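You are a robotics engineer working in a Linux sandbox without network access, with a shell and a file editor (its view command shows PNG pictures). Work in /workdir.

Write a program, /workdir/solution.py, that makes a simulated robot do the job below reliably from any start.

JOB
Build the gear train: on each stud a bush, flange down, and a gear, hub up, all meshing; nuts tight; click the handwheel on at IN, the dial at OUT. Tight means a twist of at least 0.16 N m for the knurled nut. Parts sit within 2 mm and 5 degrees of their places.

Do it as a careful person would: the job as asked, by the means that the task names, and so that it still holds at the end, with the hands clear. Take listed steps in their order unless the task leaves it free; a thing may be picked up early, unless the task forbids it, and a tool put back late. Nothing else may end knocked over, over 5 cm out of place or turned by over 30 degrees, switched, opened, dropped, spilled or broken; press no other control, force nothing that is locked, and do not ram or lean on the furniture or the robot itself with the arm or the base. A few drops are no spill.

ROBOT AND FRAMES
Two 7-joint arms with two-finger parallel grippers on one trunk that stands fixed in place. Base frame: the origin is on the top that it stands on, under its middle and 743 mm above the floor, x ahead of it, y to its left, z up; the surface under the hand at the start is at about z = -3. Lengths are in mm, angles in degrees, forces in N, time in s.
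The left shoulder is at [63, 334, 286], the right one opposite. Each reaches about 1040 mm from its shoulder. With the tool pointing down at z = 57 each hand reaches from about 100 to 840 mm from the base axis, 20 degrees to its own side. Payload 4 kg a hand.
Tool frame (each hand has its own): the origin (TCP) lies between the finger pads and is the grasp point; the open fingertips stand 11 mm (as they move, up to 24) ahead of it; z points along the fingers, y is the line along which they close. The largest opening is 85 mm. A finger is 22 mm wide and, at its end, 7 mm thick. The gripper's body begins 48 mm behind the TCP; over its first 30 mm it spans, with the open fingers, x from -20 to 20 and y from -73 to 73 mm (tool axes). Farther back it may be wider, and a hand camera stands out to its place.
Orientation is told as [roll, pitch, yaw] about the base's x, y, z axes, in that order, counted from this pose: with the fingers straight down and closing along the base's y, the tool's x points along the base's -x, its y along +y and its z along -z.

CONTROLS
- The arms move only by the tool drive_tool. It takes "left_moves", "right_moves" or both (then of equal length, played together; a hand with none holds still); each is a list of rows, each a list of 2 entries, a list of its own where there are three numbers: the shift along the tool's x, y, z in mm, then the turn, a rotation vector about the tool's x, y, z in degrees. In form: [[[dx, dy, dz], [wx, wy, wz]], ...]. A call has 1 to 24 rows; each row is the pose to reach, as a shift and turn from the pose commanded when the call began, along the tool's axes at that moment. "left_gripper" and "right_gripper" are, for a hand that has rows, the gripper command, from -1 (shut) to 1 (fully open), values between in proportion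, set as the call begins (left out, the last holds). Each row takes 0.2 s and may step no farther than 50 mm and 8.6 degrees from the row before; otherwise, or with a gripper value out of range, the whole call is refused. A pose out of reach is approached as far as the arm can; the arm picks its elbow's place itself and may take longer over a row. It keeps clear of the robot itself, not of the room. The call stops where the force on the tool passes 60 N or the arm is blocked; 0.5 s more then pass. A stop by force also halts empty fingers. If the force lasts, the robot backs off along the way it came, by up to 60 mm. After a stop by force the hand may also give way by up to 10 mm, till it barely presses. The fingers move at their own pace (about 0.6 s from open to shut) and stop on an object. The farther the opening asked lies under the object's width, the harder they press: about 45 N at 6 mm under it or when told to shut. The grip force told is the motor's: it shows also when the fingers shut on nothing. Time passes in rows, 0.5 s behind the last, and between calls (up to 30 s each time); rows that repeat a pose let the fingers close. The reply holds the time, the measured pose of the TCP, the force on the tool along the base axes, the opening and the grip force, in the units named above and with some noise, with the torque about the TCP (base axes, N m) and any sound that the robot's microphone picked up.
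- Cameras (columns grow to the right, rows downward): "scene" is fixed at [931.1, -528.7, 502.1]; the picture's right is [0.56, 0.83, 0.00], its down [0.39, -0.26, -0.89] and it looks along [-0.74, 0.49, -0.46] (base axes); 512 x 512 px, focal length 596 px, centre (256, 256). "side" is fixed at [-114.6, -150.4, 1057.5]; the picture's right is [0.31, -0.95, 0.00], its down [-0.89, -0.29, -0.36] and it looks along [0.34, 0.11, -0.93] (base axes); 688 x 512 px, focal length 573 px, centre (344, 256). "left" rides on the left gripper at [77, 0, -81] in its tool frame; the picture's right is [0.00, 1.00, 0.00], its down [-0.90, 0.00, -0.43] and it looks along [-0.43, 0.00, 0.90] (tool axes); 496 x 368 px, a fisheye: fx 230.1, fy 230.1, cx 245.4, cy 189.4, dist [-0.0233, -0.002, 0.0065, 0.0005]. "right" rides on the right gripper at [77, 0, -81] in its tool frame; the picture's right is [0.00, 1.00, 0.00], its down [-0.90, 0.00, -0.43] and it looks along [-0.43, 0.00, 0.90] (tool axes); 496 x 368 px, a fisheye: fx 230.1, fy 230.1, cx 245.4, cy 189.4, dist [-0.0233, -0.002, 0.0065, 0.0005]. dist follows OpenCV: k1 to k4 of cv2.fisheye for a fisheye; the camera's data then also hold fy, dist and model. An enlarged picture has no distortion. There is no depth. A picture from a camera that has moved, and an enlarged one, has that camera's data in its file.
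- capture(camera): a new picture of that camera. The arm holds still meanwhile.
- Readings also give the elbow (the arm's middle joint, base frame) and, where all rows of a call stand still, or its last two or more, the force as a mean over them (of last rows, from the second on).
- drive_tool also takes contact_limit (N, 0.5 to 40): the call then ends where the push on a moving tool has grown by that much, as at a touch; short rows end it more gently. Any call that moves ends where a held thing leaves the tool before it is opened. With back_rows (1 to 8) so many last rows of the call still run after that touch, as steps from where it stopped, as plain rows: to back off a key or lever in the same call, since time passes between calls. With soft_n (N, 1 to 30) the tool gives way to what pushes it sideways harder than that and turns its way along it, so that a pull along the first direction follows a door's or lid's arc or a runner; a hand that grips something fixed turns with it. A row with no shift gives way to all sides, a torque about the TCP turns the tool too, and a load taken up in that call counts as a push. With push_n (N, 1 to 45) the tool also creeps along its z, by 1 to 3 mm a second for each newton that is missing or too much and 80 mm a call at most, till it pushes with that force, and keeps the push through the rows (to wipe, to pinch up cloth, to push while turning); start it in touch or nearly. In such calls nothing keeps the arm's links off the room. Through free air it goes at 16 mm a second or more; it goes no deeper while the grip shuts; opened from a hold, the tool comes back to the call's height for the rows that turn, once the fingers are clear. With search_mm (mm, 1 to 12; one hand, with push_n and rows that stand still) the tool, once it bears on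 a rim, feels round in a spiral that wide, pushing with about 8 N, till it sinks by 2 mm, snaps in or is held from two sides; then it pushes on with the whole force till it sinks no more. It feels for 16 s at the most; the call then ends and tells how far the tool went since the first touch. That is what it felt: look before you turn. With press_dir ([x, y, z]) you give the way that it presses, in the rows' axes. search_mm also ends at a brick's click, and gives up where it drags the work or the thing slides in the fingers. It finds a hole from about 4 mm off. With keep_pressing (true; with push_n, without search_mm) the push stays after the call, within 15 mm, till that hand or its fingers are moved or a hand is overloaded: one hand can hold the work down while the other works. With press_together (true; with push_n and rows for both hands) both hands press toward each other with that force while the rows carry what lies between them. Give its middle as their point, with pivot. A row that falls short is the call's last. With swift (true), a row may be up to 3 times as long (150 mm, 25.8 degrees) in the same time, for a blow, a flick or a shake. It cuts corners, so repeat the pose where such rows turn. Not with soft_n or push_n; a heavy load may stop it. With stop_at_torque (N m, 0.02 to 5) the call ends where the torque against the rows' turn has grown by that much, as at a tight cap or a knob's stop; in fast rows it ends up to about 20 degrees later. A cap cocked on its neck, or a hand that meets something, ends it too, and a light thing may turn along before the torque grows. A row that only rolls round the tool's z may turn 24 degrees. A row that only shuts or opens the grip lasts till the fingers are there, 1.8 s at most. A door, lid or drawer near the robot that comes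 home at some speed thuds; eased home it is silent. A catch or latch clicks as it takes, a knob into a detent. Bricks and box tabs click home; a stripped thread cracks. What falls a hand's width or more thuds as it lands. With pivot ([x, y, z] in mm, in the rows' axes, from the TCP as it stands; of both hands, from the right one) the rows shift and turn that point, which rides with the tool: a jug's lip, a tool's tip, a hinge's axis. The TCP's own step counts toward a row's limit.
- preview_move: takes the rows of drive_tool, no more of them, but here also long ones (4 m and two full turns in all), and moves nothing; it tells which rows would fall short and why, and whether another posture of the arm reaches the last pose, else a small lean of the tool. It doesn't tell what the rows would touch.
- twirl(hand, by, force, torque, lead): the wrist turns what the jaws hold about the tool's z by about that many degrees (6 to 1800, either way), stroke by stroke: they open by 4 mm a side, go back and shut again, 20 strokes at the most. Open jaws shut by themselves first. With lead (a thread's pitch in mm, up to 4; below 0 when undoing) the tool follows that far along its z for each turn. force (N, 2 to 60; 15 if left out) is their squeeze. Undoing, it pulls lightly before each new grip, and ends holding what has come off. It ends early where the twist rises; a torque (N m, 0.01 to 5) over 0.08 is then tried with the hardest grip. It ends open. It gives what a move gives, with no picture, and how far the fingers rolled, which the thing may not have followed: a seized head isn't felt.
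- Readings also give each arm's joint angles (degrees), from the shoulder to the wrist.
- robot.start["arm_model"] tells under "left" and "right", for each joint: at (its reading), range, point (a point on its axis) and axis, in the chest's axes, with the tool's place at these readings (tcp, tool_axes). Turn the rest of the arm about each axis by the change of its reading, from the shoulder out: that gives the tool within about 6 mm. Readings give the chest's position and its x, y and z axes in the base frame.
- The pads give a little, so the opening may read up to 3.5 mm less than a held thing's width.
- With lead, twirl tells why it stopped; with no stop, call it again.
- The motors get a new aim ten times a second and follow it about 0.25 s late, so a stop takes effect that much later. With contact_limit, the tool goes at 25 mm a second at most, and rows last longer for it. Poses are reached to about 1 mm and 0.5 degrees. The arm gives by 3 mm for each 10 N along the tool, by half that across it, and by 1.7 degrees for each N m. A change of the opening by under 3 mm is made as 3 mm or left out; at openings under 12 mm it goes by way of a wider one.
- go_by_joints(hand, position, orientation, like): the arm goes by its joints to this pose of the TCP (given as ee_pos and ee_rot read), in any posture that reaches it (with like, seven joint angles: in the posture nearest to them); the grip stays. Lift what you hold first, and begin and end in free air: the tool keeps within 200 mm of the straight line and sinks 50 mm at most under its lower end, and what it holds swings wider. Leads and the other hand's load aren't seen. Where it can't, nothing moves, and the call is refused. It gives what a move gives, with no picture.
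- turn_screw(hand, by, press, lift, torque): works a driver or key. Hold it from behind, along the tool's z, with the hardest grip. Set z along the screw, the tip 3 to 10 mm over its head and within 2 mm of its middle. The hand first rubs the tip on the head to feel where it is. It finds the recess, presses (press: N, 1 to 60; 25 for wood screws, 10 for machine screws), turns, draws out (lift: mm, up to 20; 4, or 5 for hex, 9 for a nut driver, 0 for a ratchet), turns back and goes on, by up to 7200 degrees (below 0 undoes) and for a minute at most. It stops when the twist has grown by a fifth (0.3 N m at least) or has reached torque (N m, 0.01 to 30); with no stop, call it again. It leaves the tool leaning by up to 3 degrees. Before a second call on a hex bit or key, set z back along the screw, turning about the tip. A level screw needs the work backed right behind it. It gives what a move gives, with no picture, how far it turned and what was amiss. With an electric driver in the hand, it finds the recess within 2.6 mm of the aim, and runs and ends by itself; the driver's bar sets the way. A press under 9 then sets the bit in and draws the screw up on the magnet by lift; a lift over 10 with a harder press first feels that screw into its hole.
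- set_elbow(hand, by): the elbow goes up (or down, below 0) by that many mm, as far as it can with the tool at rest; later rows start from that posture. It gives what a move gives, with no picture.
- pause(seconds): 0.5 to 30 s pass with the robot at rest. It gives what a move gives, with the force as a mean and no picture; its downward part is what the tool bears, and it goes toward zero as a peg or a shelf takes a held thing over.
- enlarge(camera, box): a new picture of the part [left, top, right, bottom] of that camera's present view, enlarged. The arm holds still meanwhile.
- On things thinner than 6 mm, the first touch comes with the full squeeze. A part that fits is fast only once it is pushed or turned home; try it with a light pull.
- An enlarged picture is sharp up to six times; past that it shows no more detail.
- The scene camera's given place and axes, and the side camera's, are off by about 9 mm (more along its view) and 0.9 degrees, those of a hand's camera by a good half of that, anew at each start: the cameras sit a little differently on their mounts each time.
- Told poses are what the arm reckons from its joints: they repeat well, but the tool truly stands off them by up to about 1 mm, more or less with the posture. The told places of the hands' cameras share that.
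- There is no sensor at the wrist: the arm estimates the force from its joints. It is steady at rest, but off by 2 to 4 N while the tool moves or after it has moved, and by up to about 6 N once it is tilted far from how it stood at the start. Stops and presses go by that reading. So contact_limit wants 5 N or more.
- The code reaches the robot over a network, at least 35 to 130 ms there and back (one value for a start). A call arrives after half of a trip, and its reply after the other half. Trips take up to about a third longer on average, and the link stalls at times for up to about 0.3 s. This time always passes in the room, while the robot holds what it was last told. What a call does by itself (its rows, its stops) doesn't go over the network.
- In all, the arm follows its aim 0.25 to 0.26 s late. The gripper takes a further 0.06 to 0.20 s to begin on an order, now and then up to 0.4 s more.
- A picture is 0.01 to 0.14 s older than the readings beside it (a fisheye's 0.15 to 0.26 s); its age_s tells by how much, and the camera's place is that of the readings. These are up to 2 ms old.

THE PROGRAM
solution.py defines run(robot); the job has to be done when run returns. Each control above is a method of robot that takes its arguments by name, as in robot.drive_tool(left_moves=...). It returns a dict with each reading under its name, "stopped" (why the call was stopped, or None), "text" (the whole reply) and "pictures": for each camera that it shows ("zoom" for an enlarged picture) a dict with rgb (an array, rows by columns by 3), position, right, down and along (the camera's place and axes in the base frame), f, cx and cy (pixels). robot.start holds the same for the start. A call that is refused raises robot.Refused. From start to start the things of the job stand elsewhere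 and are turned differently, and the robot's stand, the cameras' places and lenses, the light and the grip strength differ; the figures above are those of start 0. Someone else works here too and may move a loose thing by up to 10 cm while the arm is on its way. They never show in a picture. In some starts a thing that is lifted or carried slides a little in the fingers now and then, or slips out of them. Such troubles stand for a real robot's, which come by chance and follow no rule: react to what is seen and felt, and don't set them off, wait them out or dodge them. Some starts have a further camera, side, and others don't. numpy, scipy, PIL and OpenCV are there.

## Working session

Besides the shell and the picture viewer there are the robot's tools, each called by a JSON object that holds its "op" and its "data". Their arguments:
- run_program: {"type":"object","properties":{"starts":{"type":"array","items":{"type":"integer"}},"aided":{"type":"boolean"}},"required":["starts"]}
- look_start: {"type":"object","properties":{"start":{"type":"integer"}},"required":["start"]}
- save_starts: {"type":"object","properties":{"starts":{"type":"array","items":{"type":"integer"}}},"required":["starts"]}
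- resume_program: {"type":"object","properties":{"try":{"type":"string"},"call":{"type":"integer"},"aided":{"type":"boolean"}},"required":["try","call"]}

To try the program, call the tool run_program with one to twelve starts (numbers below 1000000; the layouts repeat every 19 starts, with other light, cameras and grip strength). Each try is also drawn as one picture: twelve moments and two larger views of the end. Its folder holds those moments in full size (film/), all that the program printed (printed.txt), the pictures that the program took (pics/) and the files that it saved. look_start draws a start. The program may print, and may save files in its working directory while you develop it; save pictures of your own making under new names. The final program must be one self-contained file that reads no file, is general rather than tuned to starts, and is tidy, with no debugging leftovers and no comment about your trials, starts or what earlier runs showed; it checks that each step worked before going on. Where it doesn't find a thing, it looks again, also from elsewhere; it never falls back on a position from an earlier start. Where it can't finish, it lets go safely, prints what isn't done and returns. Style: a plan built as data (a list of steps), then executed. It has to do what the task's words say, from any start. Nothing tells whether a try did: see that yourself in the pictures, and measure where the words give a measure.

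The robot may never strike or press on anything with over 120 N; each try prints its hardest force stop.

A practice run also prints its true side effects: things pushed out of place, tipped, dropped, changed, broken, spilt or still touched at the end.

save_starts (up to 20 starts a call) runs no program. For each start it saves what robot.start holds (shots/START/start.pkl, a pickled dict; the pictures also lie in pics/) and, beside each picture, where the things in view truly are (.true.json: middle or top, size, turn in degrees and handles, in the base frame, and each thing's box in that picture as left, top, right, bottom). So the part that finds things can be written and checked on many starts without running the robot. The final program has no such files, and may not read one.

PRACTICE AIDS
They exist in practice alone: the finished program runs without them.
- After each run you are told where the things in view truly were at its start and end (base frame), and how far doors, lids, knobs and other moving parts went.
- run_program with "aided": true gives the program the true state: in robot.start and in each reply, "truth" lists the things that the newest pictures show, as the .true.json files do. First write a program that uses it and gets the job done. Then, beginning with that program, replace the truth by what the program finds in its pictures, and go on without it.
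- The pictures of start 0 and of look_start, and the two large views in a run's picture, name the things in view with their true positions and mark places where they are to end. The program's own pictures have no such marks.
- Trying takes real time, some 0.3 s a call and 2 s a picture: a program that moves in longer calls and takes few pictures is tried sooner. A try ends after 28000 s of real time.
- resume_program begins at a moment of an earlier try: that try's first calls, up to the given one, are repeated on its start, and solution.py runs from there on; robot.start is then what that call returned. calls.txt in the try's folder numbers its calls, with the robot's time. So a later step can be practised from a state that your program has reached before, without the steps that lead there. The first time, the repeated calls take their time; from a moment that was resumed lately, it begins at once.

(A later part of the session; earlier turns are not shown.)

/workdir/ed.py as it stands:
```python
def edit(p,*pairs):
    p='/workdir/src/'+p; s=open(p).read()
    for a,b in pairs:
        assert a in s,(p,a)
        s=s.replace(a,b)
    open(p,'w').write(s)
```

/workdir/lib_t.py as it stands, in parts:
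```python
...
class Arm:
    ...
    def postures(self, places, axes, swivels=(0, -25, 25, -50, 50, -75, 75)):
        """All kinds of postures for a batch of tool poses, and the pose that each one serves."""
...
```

```bash
cd /workdir && cat src/i_work.py src/j_plan.py
```

```text
# ---------------------------------------------------------------- taking and putting down

def lifted(cell, places, hanging=45):
    """The places, raised till what hangs so far under them is where the arms travel."""
    return places + np.c_[(cell.middle[2] + cell.CRUISE + 20 + hanging - places[:, 2]).clip(0)] * UP


def stances(axis, leans):
    """For a load with this axis in the tool, put down at these leans: the upward direction in the
    tool, and the drawback. Tilted by up to 75 degrees, the load falls on its foot or its side."""
    ups = tool_axes(0, leans)[:, 2]
    tilts = np.degrees(np.arccos(np.clip(ups @ axis, -1, 1)))
    return ups, np.interp(tilts, [0, 20, 60, 75, 90, 180], [0, 0.5, 1.5, 3, 6, 5]) + np.abs(leans) / 500


def standing_grips(part):
    """Width, fingertip places, tool axes and drawbacks of the grips on an upright part."""
    yaws, leans = combinations(np.arange(0, 360, 15),
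                               [0, 15, -15, 30, -30, 45, 60] if part.stud is None else [0])
    axes = tool_axes(yaws, leans)
    edge = -np.clip(0.3 * leans, -6, 6)
    height = part.shape.grip_height + (11 - np.abs(edge)) * np.abs(axes[:, 2, 0])
    tips = part.foot + height[:, None] * part.axis - edge[:, None] * axes[:, :, 0]
    return part.shape.width, tips, axes, (leans != 0) + np.abs(leans) / 125


def tumbled_grips(part):
    """The same for a part on its side or on its head: the best grips let it be stood up."""
    yaws, leans = combinations(bearing(part.axis) + np.arange(0, 360, 12),
                               [-30, -15, 0, 15, 30, 45, 55, 60, 65])
    axes = tool_axes(yaws, leans)
    axes = axes[np.abs(part.axis @ axes)[:, 1] < 0.42]
    slender = part.shape is BUSH and part.axis[2] > -0.7
    radius, low, high = (BUSH.width / 2, BUSH.height / 2, BUSH.height) if slender else max(part.shape.tiers)
    tips = part.foot + part.axis * (low + high) / 2 + 8 * axes[:, :, 2]
    tips[:, 2] = np.maximum(tips[:, 2], part.bottom() + 2 + 11 * np.abs(axes[:, 2, 0]))
    drawbacks = [stances(axis, np.arange(-45, 61, 5))[1].min() + 4 * abs(axis[1])
                 for axis in part.axis @ axes]
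    return 2 * radius, tips, axes, drawbacks + np.abs(axes[:, 2, 0]) / 2


def rough_grips(part):
    """The same for grips by the ends or with the edge of the pads, to carry a part into the open."""
    yaws, leans, edges, depths = combinations(bearing(part.axis) + np.arange(0, 360, 15),
                                              [-25, 0, 25, 50], [-8, -4, 0, 4, 8], [6, 1, -3.5])
    axes = tool_axes(yaws, leans)
    tips = part.middle() + depths[:, None] * axes[:, :, 2] + edges[:, None] * axes[:, :, 0]
    tips[:, 2] = np.maximum(tips[:, 2], part.bottom() + 2 + 11 * np.abs(axes[:, 2, 0]))
    along = np.abs(part.axis @ axes)[:, 1]
    width = max(2 * part.shape.radius, part.shape.height)
    askew = along * np.sqrt(1.001 - along ** 2)
    return width, tips, axes, np.abs(leans) / 50 + (edges / 7) ** 2 + ((6 - depths) / 7) ** 2 + 4 * askew


def grips(cell, part, hands, kind):
    """Ways to a part: from free air, by way of a look, to a grip of this kind."""
    width, tips, axes, drawbacks = kind(part)
    places = tips[:, None] - (fingertip(width) + np.c_[[120, 55, 25, 0]]) * axes[:, None, :, 2]
    places[:, 0] = lifted(cell, places[:, 0])
    things = cell.things_near(part.foot, [other for other in cell.parts if apart(other.foot, part.foot) < 6])
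    for stud, foot in zip(STUDS, cell.hands[0].studs):
        things += Part(stud, foot).solids() if 6 < apart(foot, part.foot) < 200 else []
    ways = []
    for hand, play in itertools.product(cell.hands, (20, 7)):
        if play == 20 or not any(way.hand is hand for way in ways):
            costs = 250 / (1 + cell.attempt) * (drawbacks + (hand not in hands) + (play < 20))
            costs += cell.whim(len(costs))
            ways += cell.ways(hand, places, axes, costs, min(width + play, 85), things)
    for way in ways:    # a rolled-over upper arm or forearm would have to unwind with the load
        way.cost += 4 * (np.abs(way.postures[0, [2, 4]]) - 70).clip(0) @ [1, 0.3]
    return ways


def approach(cell, part, hands):
    """Travels to a part or, if that is hemmed in, to a loose one beside it; returns part and way."""
    beside = [other for other in cell.parts if other.stud is None and part.stud is None
              and 0 < apart(other.foot, part.foot) < other.shape.radius + part.shape.radius + 45]
    for each in [part] + sorted(beside, key=lambda other: apart(other.foot, part.foot)):
        proper = standing_grips if each.upright() else tumbled_grips
        for kind in (proper, rough_grips) if each.stud is None else (proper,):
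            ways = grips(cell, each, hands, kind)
            if ways:
                return each, cell.enter(ways, f"the {each.shape.name}")
    raise cell.lose(part, "leaves no room for the fingers")


def sight(cell, hand, part):
    """Looks at a part again and tells how far it is from where it was thought to be."""
    shape = seen = part.shape
    view = hand.close_up(part.foot + 0.6 * shape.height * part.axis, shape.radius + 22)
    if part.stud is not None:
        foot, score = match_along(view, shape, hand.studs[part.stud], UP, shape.home - 3, 42)
        note("on stud", shape.name, foot - hand.studs[part.stud], score, true_at(foot)); keep("done", view, foot=foot, name=shape.name, stud=hand.studs[part.stud])
    elif part.upright():
        seen, foot, score, _ = recognise(view, part.foot, 14)
    else:
        foot, score = best_foot(view, shape.all_round(), level_grid(part.foot, 10, 0.5), part.axis, 0.6)
        keep("tumbled", view, foot=part.foot, axis=part.axis, name=shape.name); note("tumbled sight", foot - part.foot, score)
    if score < (0.36 if part.upright() else 0.25) or seen is not shape:
        raise cell.lose(part, "is not where it was")
    shift, part.foot, part.mark = foot - part.foot, foot, find_mark(view, shape, foot)
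    return shift


def grasp(cell, part, hands):
    """Grips a part; if that can be, with one of these hands and from straight above."""
    part, way = approach(cell, part, hands)
    shape, hand = part.shape, way.hand
    note("take", shape.name, hand.name, part.foot, "lean", np.degrees(np.arcsin(way.axes[0, 2, 0])), way.cost)
    hand.glide(way.places[1], way.axes[1], opening=max(way.opening, shape.width + 20))
    hand.way_out = [way.places[0]]
    places = way.places + sight(cell, hand, part)
    hand.way_out.insert(0, places[1])
    hand.glide(places[1], opening=way.opening)
    hand.glide(places[3], step=5, contact_limit=10)
    if np.linalg.norm(hand.aim[0] - places[3]) > 3:
        hand.withdraw()
        spot_parts(cell, hand)
        raise cell.lose(part, "was not reached, for the fingers met something")
    hand.grip(0)
    good = abs(hand.width() + 1 - shape.width) < 3.5 if part.upright() else hand.width() > THINNEST
    if good and part.upright() and part.stud is None:
        view = hand.close_up(part.foot + 14 * part.axis, shape.width / 2 + 16)
        foot, score = match(view, shape, part.foot, 5, part.axis)
        part.foot, good = refine(view, shape, foot, part.axis)[0], score > 0.3
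        keep("grip", view, foot=part.foot, pose=hand.pose(), name=shape.name); note("grip score", score)
    note("gripped", hand.width(), (part.foot - hand.pose()[0]) @ hand.pose()[1], "true", true_load(hand))
    if not good:
        hand.grip(way.opening)
        raise cell.lose(part, "is not between the fingers")
    cell.parts.remove(part)
    hand.hold(part)
    return hand


def lift_clear(cell, hand):
    """Lifts the held part. A leaning hand first rises gently, as far as there is room above it."""
    place, axes = hand.aim
    if axes[2, 2] > -0.99 or not hand.held().upright():
        places = place + np.c_[5:55:5] * UP
        q, good = hand.arm.follow(np.tile(hand.joints(), (len(places), 1)), places, axes)
        rise = 5 * np.cumprod(good & (cell.gaps(hand, q, things=[]) > 2)).sum() * UP
        hand.way_out[0] = hand.way_out[0] + rise
        for aim in (place + rise, hand.way_out[0]):
            hand.glide(aim, step=5, contact_limit=25)
    hand.withdraw()


def well_held(hand):
    """Measures how far the held part has slid, and tells whether the grip is still good."""
    part = hand.held()
    shape = part.shape
    view = hand.close_up(part.foot + 12 * part.axis, shape.width / 2 + 18)
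    before = hand.held().foot
    part.foot, score = match_along(view, shape, before, part.axis, -12, 4)
    note("held", hand.width(), "slid", (before - part.foot) @ hand.pose()[1], score, "true", true_load(hand)); keep("load", view, foot=before, axis=part.axis, pose=hand.pose(), name=shape.name)
    if score < 0.3:
        return False
    hand.load.foot = hand.load.foot + hand.load.axis * (part.axis @ (part.foot - before))
    return fingertip(shape.width) - hand.load.foot[2] + shape.drums[0][2] > 6


def deliveries(cell, hand, load, feet, costs=0.0):
    """Ways to stand a load upright, with its foot at one of these places."""
    index, yaws = combinations(np.arange(len(feet)), np.arange(0.0, 360, 15))
    axes = turn(yaws[:, None] * UP) @ righting(POINTING_DOWN @ load.axis) @ POINTING_DOWN
    places = (feet[index] - axes @ load.foot)[:, None] + np.c_[[60, 30, 0]] * UP
    places[:, 0] = lifted(cell, places[:, 0], (load.shape.radius - axes[:, 2] @ load.middle()).clip(45))
    things = cell.things_near(feet, [part for part in cell.parts if apart(part.foot, feet).min() < 6])
    costs = np.broadcast_to(costs, len(feet))[index] + cell.whim(len(yaws))
    return cell.ways(hand, places, axes, costs, load.shape.width + 12, things)


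def free_spots(cell, shape):
    """Spots on the bench with room for a part, that both hands reach well; and their costs."""
    spots = level_grid(np.r_[400, 0, cell.middle[2]], 280, 20).reshape(-1, 3)
    room = np.min([solid.distance(spots + 5 * UP) for solid in cell.things_near(spots) + cell.clutter], 0)
    room = np.minimum(room, (BENCH_HALF - 40 - np.abs(cell.on_bench(spots)[:, :2])).min(1))
    costs = (np.max([np.abs(apart(spots, hand.arm.shoulder) - 500) for hand in cell.hands], 0)
             + 8 * (shape.radius + 65 - room).clip(0) + 5 * (220 - apart(spots, UP)).clip(0))
    best = np.argsort(costs + cell.whim(len(costs)))[:12]
    return spots[best], costs[best]


def put_aside(cell, hand):
    """Puts the held part on a free spot, as upright as can be."""
    load, opening = hand.load, hand.width() + 20
    shape, (spots, costs) = load.shape, free_spots(cell, load.shape)
    ups, drawbacks = stances(load.axis, np.arange(-55, 71, 5))
    ways = []
    for drawback, up in sorted(zip(250 * drawbacks, ups), key=itemgetter(0)):
        if len(ways) < 100:
            stand = Part(shape, load.foot - up * shape.depth(up @ load.axis), up)
            ways += deliveries(cell, hand, stand, spots, costs + drawback)
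    way = cell.enter(ways, f"put the {shape.name} down")
    hand.way_out = [way.places[0]]
    hand.glide(way.places[2] + 55 * UP, way.axes[2])
    hand.glide(way.places[2] - 2 * UP, step=2.5, contact_limit=7)
    part = hand.held()
    note("put aside", np.degrees(np.arccos(min(part.axis[2], 1))), part.foot, part.bottom() - cell.middle[2], true_load(hand))
    if part.bottom() > cell.middle[2] + 14:
        cell.clutter.append(Solid(part.foot, (50, 50, 50), 50))
        raise Trouble(f"something is in the way under the {shape.name}")
    hand.load = None
    hand.grip(opening)
    if part.axis[2] > 0.94:
        cell.parts.append(Part(shape, np.r_[part.foot[:2], cell.middle[2]]))
    else:
        cell.lost = part
    hand.way_out.insert(0, hand.aim[0] - 45 * hand.aim[1][:, 2])
    hand.withdraw()


def empty_hands(cell):
    for hand in cell.hands:
        if hand.load:
            put_aside(cell, hand)


def find_lost(cell):
    if cell.lost:
        hunt(cell, cell.lost, 150)
        cell.lost = None


def loose_part(cell, shape):
    """The loose part of this shape to take next; it is looked for if need be."""
    def known():
        return [part for part in cell.parts if part.shape is shape and part.stud is None]

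    find_lost(cell)
    if not known():
        survey(cell, 350)
    if not known():
        cell.parts = [part for part in cell.parts if part.stud is not None]
        survey(cell)
    if not known():
        hunt(cell, Part(shape, cell.middle), 600)
    if not known():
        raise Hopeless(f"no {shape.name} is to be seen")
    return min(known(), key=lambda part: (part.upright(), apart(part.foot, cell.middle)))


def fetch(cell, shape, stud):
    """Brings a part of this shape over a stud, held from straight above; returns the hand."""
    def to_stud(hand, load):
        return deliveries(cell, hand, load, hand.studs[[stud]] + shape.home * UP)

    model = Part(shape, (fingertip(shape.width) + shape.grip_height) * UP, -UP)
    able = [hand for hand in cell.hands if to_stud(hand, model)]
    for _ in range(6):
        empty_hands(cell)
        hand = grasp(cell, loose_part(cell, shape), able)
        lift_clear(cell, hand)
        straight = hand.load.axis[2] < -0.99 and abs(hand.load.foot[0]) < 3
        if straight and hand in able and hand.load.shape is shape:
            hand.way_out = [cell.enter(to_stud(hand, hand.load), f"stud {stud + 1}").places[0]]
            lower(hand, stud, STUDS[stud].height + 14)
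            if well_held(hand):
                return hand
            hand.withdraw()
    raise Trouble(f"no good grip on the {shape.name}")


# ---------------------------------------------------------------- fitting

def lower(hand, stud, level, offset=0.0, **manner):
    """Moves the held part, upright, to a level on a stud's axis."""
    axes = righting(hand.aim[1] @ hand.load.axis) @ hand.aim[1]
    hand.glide(hand.studs[stud] + offset + level * UP - axes @ hand.load.foot, axes, **manner)
    note("lower", level, (hand.held().foot - hand.studs[stud]) @ axes * [1, 1, -1], hand.reading("contact_force") @ axes) if "contact_limit" in manner else None


def let_go(cell, hand, stud):
    """Opens the fingers and notes that the part is on its stud."""
    part, hand.load = replace(hand.held(), axis=UP, stud=stud), None
    cell.parts.append(part)
    hand.grip(part.shape.width + 12)
    return part


def line_up_teeth(cell, hand, stud):
    """Turns the held gear so that its teeth stand over the gaps of the gear before it."""
    before, gear = cell.fitted(cell.train[stud - 1], stud - 1), hand.held()
    line = bearing(hand.studs[stud] - hand.studs[stud - 1])
    phase = sum(part.shape.teeth * (bearing(part.mark) - line) for part in (before, gear))
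    twist(hand, (180 - phase % 360) / gear.shape.teeth)


def start_on(cell, shape, stud):
    """Fetches a part and feels it over the rim that it has to pass; returns the hand."""
    hand, offset = fetch(cell, shape, stud), 0.0
    if shape.teeth and stud:
        line_up_teeth(cell, hand, stud)
    lower(hand, stud, STUDS[stud].height + 5, step=4)
    for reach in (2.5, 4, None):
        lower(hand, stud, shape.home - 2, offset, step=1.5, contact_limit=14 if shape.teeth else 10)
        if hand.level() < shape.caught:
            return hand
        if reach:
            hand.glide(hand.aim[0], push_n=14, search_mm=reach)
            offset = (hand.held().foot - hand.studs[stud]) * [0.6, 0.6, 0]
    raise Trouble(f"the {shape.name} does not go over stud {stud + 1}")


def press(hand, travel, force=52):
    """Pushes down, harder and harder, till something snaps, the force is borne or the tool has
    gone so far. Tells whether it snapped. The push stays."""
    floor = hand.pose()[0][2] - travel
    for _ in range(30):
        lacking = force - np.linalg.norm(hand.reading("contact_force"))
        _D.setdefault("press", []).append(f"{hand.pose()[0][2] - floor - travel:.1f}:{force - lacking:.0f}")
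        if lacking < 3 or hand.pose()[0][2] < floor:
            break
        reply = hand.glide(hand.aim[0] - min(0.3 * lacking, 4) * UP, step=2.1)
        if any(sound in str(reply.get("heard")) for sound in ("snap", "click")):
            note("press", *_D.pop("press"), "SNAP", hand.load and hand.level(), true_load(hand))
            return True
    note("press", *_D.pop("press"), hand.load and hand.level(), true_load(hand))
    return False


def ease_off(hand, lift=0.0):
    hand.glide(np.r_[hand.aim[0][:2], hand.pose()[0][2] + lift])


def twist(hand, angle):
    """Turns the tool about the upright, anticlockwise as seen from above."""
    hand.glide(hand.aim[0], turn(angle * UP) @ hand.aim[1])


def seat_bush(cell, hand, stud):
    """Pushes the bush till its flange lies on the plate."""
    if hand.level() > BUSH.home + 1.2:
        press(hand, hand.level() - BUSH.home + 6, 30)
    return hand.level() < BUSH.home + 3


def mesh_gear(cell, hand, stud):
    """Pushes the gear home on its bush. Wringing eases the fit, and teeth that meet are lifted
    and turned past each other."""
    shape = hand.load.shape
    for force in (36, 40, 44, 48, 48, 50, 52, 52):
        press(hand, hand.level() - shape.home + 6, force)
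        stuck_at = hand.level()
        for angle in (4, -8, 4):
            twist(hand, angle)
        note("wrung", stuck_at, hand.level(), true_load(hand))
        if hand.level() > stuck_at - 0.5:
            if hand.level() < shape.home + 1:
                return True
            ease_off(hand, 3)
            twist(hand, 140 / shape.teeth)
    return False


def proves_tight(hand):
    """Twists the nut on with the hardest grip, and tells whether it bears more than enough. The
    torque reading scatters from move to move, so means are compared: fingers open, then shut."""
    def torque_after(angle):
        twist(hand, angle)
        return hand.reading("wrist_torque")[2]

    idle, torques, borne = np.mean([torque_after(1.2) for _ in range(20)]), [], 0
    hand.grip(0)
    while len(torques) < 16 and borne < 2 * TIGHT:
        torques.append(torque_after(-2) - idle)
        borne = max(borne, sum(torques[-6:]) / 6)
    note("proof", idle, borne, np.array(torques), hand.reading("grasp_force"))
    hand.grip(NUT.width + 12)
    print(f"The nut bears {borne:.2f} N m.")
    return borne > 1.25 * TIGHT


def tighten_nut(cell, hand, stud):
    """Spins the nut down its thread till the twist rises to the torque."""
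    nut, seat = let_go(cell, hand, stud), hand.studs[stud, 2] + NUT.home
    nut.foot[:2] = hand.studs[stud, :2]
    over = (fingertip(NUT.width) + NUT.grip_height) * UP
    hand.glide(nut.foot + over, step=2)
    for _ in range(5):
        reply = hand.act("twirl", hand=hand.name, by=1800, torque=NUT_TORQUE, lead=THREAD_PITCH)
        nut.foot[2] = max(nut.foot[2] - THREAD_PITCH * reply.get("fingers rolled", 0) / 360, seat)
        note("twirl", hand.pose()[0] - nut.foot, nut.foot[2] - hand.studs[0, 2], hand.joints()[6], true_load(hand))
        hand.glide(nut.foot + over, righting(-hand.aim[1][:, 2]) @ hand.aim[1])
        if reply["stopped"]:
            break
    return proves_tight(hand)


def click_on(cell, hand, stud):
    """Pushes a wheel till it clicks; if the grip gives first, the shut fingers press on its face."""
    if press(hand, 5):
        return True
    ease_off(hand)
    wheel = let_go(cell, hand, stud)
    over = hand.studs[stud] - 2 * wheel.mark + (wheel.shape.home + WHEEL_FACE + fingertip(0)) * UP
    angle = (bearing(wheel.mark) - bearing(hand.aim[1][:, 0]) + 90) % 180 - 90 if wheel.mark.any() else 0
    hand.glide(over + 30 * UP)
    hand.glide(over + 30 * UP, turn(angle * UP) @ hand.aim[1], opening=0)
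    hand.glide(over - 2 * UP, step=2, contact_limit=8)
    return press(hand, 5) or hand.pose()[0][2] < over[2] + 1.5


def fit(cell, shape, stud, drive_home):
    """Puts a part on its stud, or grips it there again, drives it home and looks at it."""
    find_lost(cell)
    shape = shape or cell.train[stud]
    part = cell.fitted(shape, stud)
    hand = grasp(cell, part, cell.hands) if part else start_on(cell, shape, stud)
    try:
        felt_home = drive_home(cell, hand, stud)
    finally:
        ease_off(hand)
        part = let_go(cell, hand, stud) if hand.load else cell.fitted(shape, stud)
    hand.glide(hand.aim[0] + 40 * UP)
    hand.grip(shape.width + 30)
    sight(cell, hand, part)
    hand.withdraw()
    if not felt_home or part.foot[2] > hand.studs[stud, 2] + shape.home + 4.5:
        raise Trouble(f"the {shape.name} is not home yet")


# ---------------------------------------------------------------- the plan

@dataclass
class Step:
    what: str
    action: callable
    arguments: tuple = ()
    attempts: int = 10


PLAN = [
    Step("find the board", find_board, attempts=4),
    Step("measure the studs with the left hand", measure_studs, (0,), attempts=4),
    Step("measure the studs with the right hand", measure_studs, (1,), attempts=4),
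    Step("compare the two measurements", compare_hands, attempts=5),
    Step("look for the parts", survey),
    *(Step(f"bush on stud {stud + 1}", fit, (BUSH, stud, seat_bush)) for stud in range(5)),
    *(Step(f"gear in mesh on stud {stud + 1}", fit, (None, stud, mesh_gear)) for stud in range(5)),
    *(Step(f"nut tight on stud {stud + 1}", fit, (NUT, stud, tighten_nut)) for stud in (1, 2, 3)),
    Step("handwheel clicked on at IN", fit, (HANDWHEEL, 0, click_on)),
    Step("dial clicked on at OUT", fit, (DIAL, 4, click_on)),
]
WIND_UP = Step("empty the hands", empty_hands, attempts=4)


def carry_out(cell, step):
    """Tries a step till it has worked or its attempts are used up."""
    for cell.attempt in range(step.attempts):
        try:
            for hand in cell.hands:
                hand.withdraw()
            checkpoint(cell, step)
            step.action(cell, *step.arguments)
            return True
        except (Trouble, cell.robot.Refused, ValueError, IndexError) as trouble:
            print(f"{step.what}: {trouble}")
            note("TROUBLE", step.what, trouble)
            if isinstance(trouble, Dropped):
                note("dropped at", trouble.part.foot, cell.on_bench(trouble.part.foot))
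                cell.expect_below(trouble.part)
            if isinstance(trouble, Hopeless):
                break
    return False


def run(robot):
    cell = Cell(robot)
    left = list(itertools.dropwhile(lambda step: carry_out(cell, step), resumed(cell, PLAN)))
    carry_out(cell, WIND_UP)
    print("Not done: " + "; ".join(step.what for step in left) if left else "The gear train is built.")
```

```bash
cd /workdir && cat t_carry.py && cat mkfinal.py && cat lib.sh && nproc
```

```text
from t_dry import *
import t_dry
C=[]
_g=Fake.go_by_joints
def g(s,hand,position,orientation,like):
    h=s.H[hand]
    if h.load:
        P=s.c.on_bench(h.arm.tool(between(h.joints(),np.array(like),1))[0])
        if not C or C[-1][0] is not h.load: C.append([h.load,hand,[],h.joints(),None])
        C[-1][2].append(P); C[-1][4]=np.array(like)
    return _g(s,hand,position,orientation,like)
Fake.go_by_joints=g
_gr=lib_t.grasp; RN=np.random.default_rng(5)
def gr(cell,part,hands):
    if int(sys.argv[1]) and RN.random()<0.25: walk_round(cell,part.foot)
    return _gr(cell,part,hands)
lib_t.grasp=gr
_r=Cell.route
def route(s,hand,goal):
    t=time.time(); p=_r(s,hand,goal)
    if hand.load and (p is None): print('      route',hand.name,hand.load.shape.name,p and len(p),round(time.time()-t,1),hand.joints().round(),goal.round())
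    return p
Cell.route=route
if __name__=='__main__':
  S=[]
  for k in sys.argv[2:]:
    C.clear(); go(int(k),int(sys.argv[1]))
    for load,hand,P,a,b in C:
        P=np.vstack(P); edge=(BENCH_HALF-np.abs(P[:,:2])).min(1); L=np.linalg.norm(np.diff(P,axis=0),axis=1).sum()
        S.append((edge.min(),P[:,2].max(),L,len(P),(edge<80).sum(),(P[:,2]>300).sum()))
        if edge.min()<80 or P[:,2].max()>330: print('   ',load.shape.name,hand,'from',P[0].round(),'edge',edge.min().round(),'top',P[:,2].max().round(),'len',L.round(),a.round(),b.round())
  S=np.array(S); print('carries',len(S),'near edge',(S[:,0]<80).sum(),'beyond',(S[:,0]<0).sum(),'high',(S[:,1]>330).sum(),'mean len',S[:,2].mean().round(),'deg',S[:,3].mean().round(),'share near edge',S[:,4].sum()/S[:,3].sum(),'share high',S[:,5].sum()/S[:,3].sum())
import re,ast,sys
s=''.join(open('src/'+f).read() for f in 'a_head.py a2_parts.py b_arm.py c_room.py d_view.py e_board.py f_fit.py g_cell.py h_see.py i_work.py j_plan.py'.split())
s='\n'.join(l for l in s.split('\n') if not re.match(r'\s*(note\(|keep\(|checkpoint\(|_D\b)',l))
s=s.replace('resumed(cell, PLAN)','PLAN'); s=re.sub(r'\n{4,}','\n\n\n',s).rstrip()+'\n'
open('solution.py','w').write(s)
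t=ast.parse(s)
for i,l in enumerate(s.split('\n'),1):
    if len(l)>110: print(i,len(l),l)
loads={n.id for n in ast.walk(t) if isinstance(n,ast.Name) and isinstance(n.ctx,ast.Load)}|{n.attr for n in ast.walk(t) if isinstance(n,ast.Attribute) and isinstance(n.ctx,ast.Load)}
import builtins
stores={n.id for n in ast.walk(t) if isinstance(n,ast.Name) and isinstance(n.ctx,ast.Store)}|{n.name for n in ast.walk(t) if isinstance(n,(ast.FunctionDef,ast.ClassDef,ast.ExceptHandler))}|{n.arg for n in ast.walk(t) if isinstance(n,ast.arg)}|{(a.asname or a.name) for n in ast.walk(t) if isinstance(n,(ast.Import,ast.ImportFrom)) for a in n.names}
print('unused',stores-loads); print('undefined',{n.id for n in ast.walk(t) if isinstance(n,ast.Name)}-stores-set(dir(builtins)))
for f in ast.walk(t):
    if isinstance(f,ast.FunctionDef):
        N=[n for n in ast.walk(f) if isinstance(n,ast.Name)]
        u=({n.id for n in N if isinstance(n.ctx,ast.Store)}|{a.arg for a in f.args.args})-{n.id for n in N if isinstance(n.ctx,ast.Load)}-{'_','self'}
        if u: print(f.name,u)
print(s.count('\n'),'lines')
#!/bin/bash
cd /workdir/src; cat a_head.py a2_parts.py b_arm.py c_room.py d_view.py e_board.py f_fit.py g_cell.py h_see.py i_work.py j_plan.py y_dev.py > ../lib_t.py
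2
```

```bash
cd /workdir && python - <<'E'
from ed import edit
edit('i_work.py',("way.cost += 4 * (np.abs(way.postures[0, [2, 4]]) - 70).clip(0) @ [1, 0.3]","way.cost += (np.abs(way.postures[0, [2, 4]]) - 70).clip(0) @ [8, 1.2]"))
E
./lib.sh; (timeout 550 python t_carry.py 0 0 1 2 3 4 5 8 > o1.txt 2>&1 &  timeout 550 python t_carry.py 1 8 9 10 11 12 > o2.txt 2>&1; wait); tail -n 12 o1.txt | cut -c1-220; tail -n 12 o2.txt | cut -c1-220
```

```text
layout 0 0 335 calls 42 s
layout 1 0 306 calls 32 s
layout 2 0 286 calls 35 s
layout 3 0 318 calls 37 s
layout 4 0 288 calls 37 s
layout 5 0 344 calls 41 s
layout 8 0 282 calls 29 s
carries 115 near edge 0 beyond 0 high 0 mean len 294.0 deg 53.0 share near edge 0.0 share high 0.0
layout 8 1 358 calls 44 s
    handwheel right from [ 12. 323. 150.] edge 72.0 top 167.0 len 350.0 [ 78.  68.  27.  20. -25.  93. -99.] [ 79.  21.  -0. 115.   0.  44. -79.]
layout 9 1 335 calls 39 s
    bush left from [-184. -335.  152.] edge 60.0 top 188.0 len 466.0 [ 84.  46. -36.  76.  27.  66. 118.] [ 47.  54. -31.  58.  26.  74. 121.]
layout 10 1 325 calls 41 s
layout 11 1 348 calls 45 s
layout 12 1 381 calls 48 s
    bush right from [128. 352. 152.] edge 43.0 top 171.0 len 390.0 [ 21.  62. -28.  39.  25.  83. 141.] [ -5.  27. -62. 125.  34.  47. 146.]
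carries 77 near edge 3 beyond 0 high 0 mean len 289.0 deg 45.0 share near edge 0.008004574042309892 share high 0.0
```

```bash
cd /workdir && python mkfinal.py && cp solution.py final_v4.py && rm -rf src_v9 && cp -r src src_v9 && python -c "import solution" && grep -n "note(\|keep(\|true_\|open(" solution.py; diff final_v3.py final_v4.py | wc -l
```

```text
unused {'run', '_'}
undefined set()
seat_bush {'cell', 'stud'}
mesh_gear {'cell', 'stud'}
1887 lines
56
```

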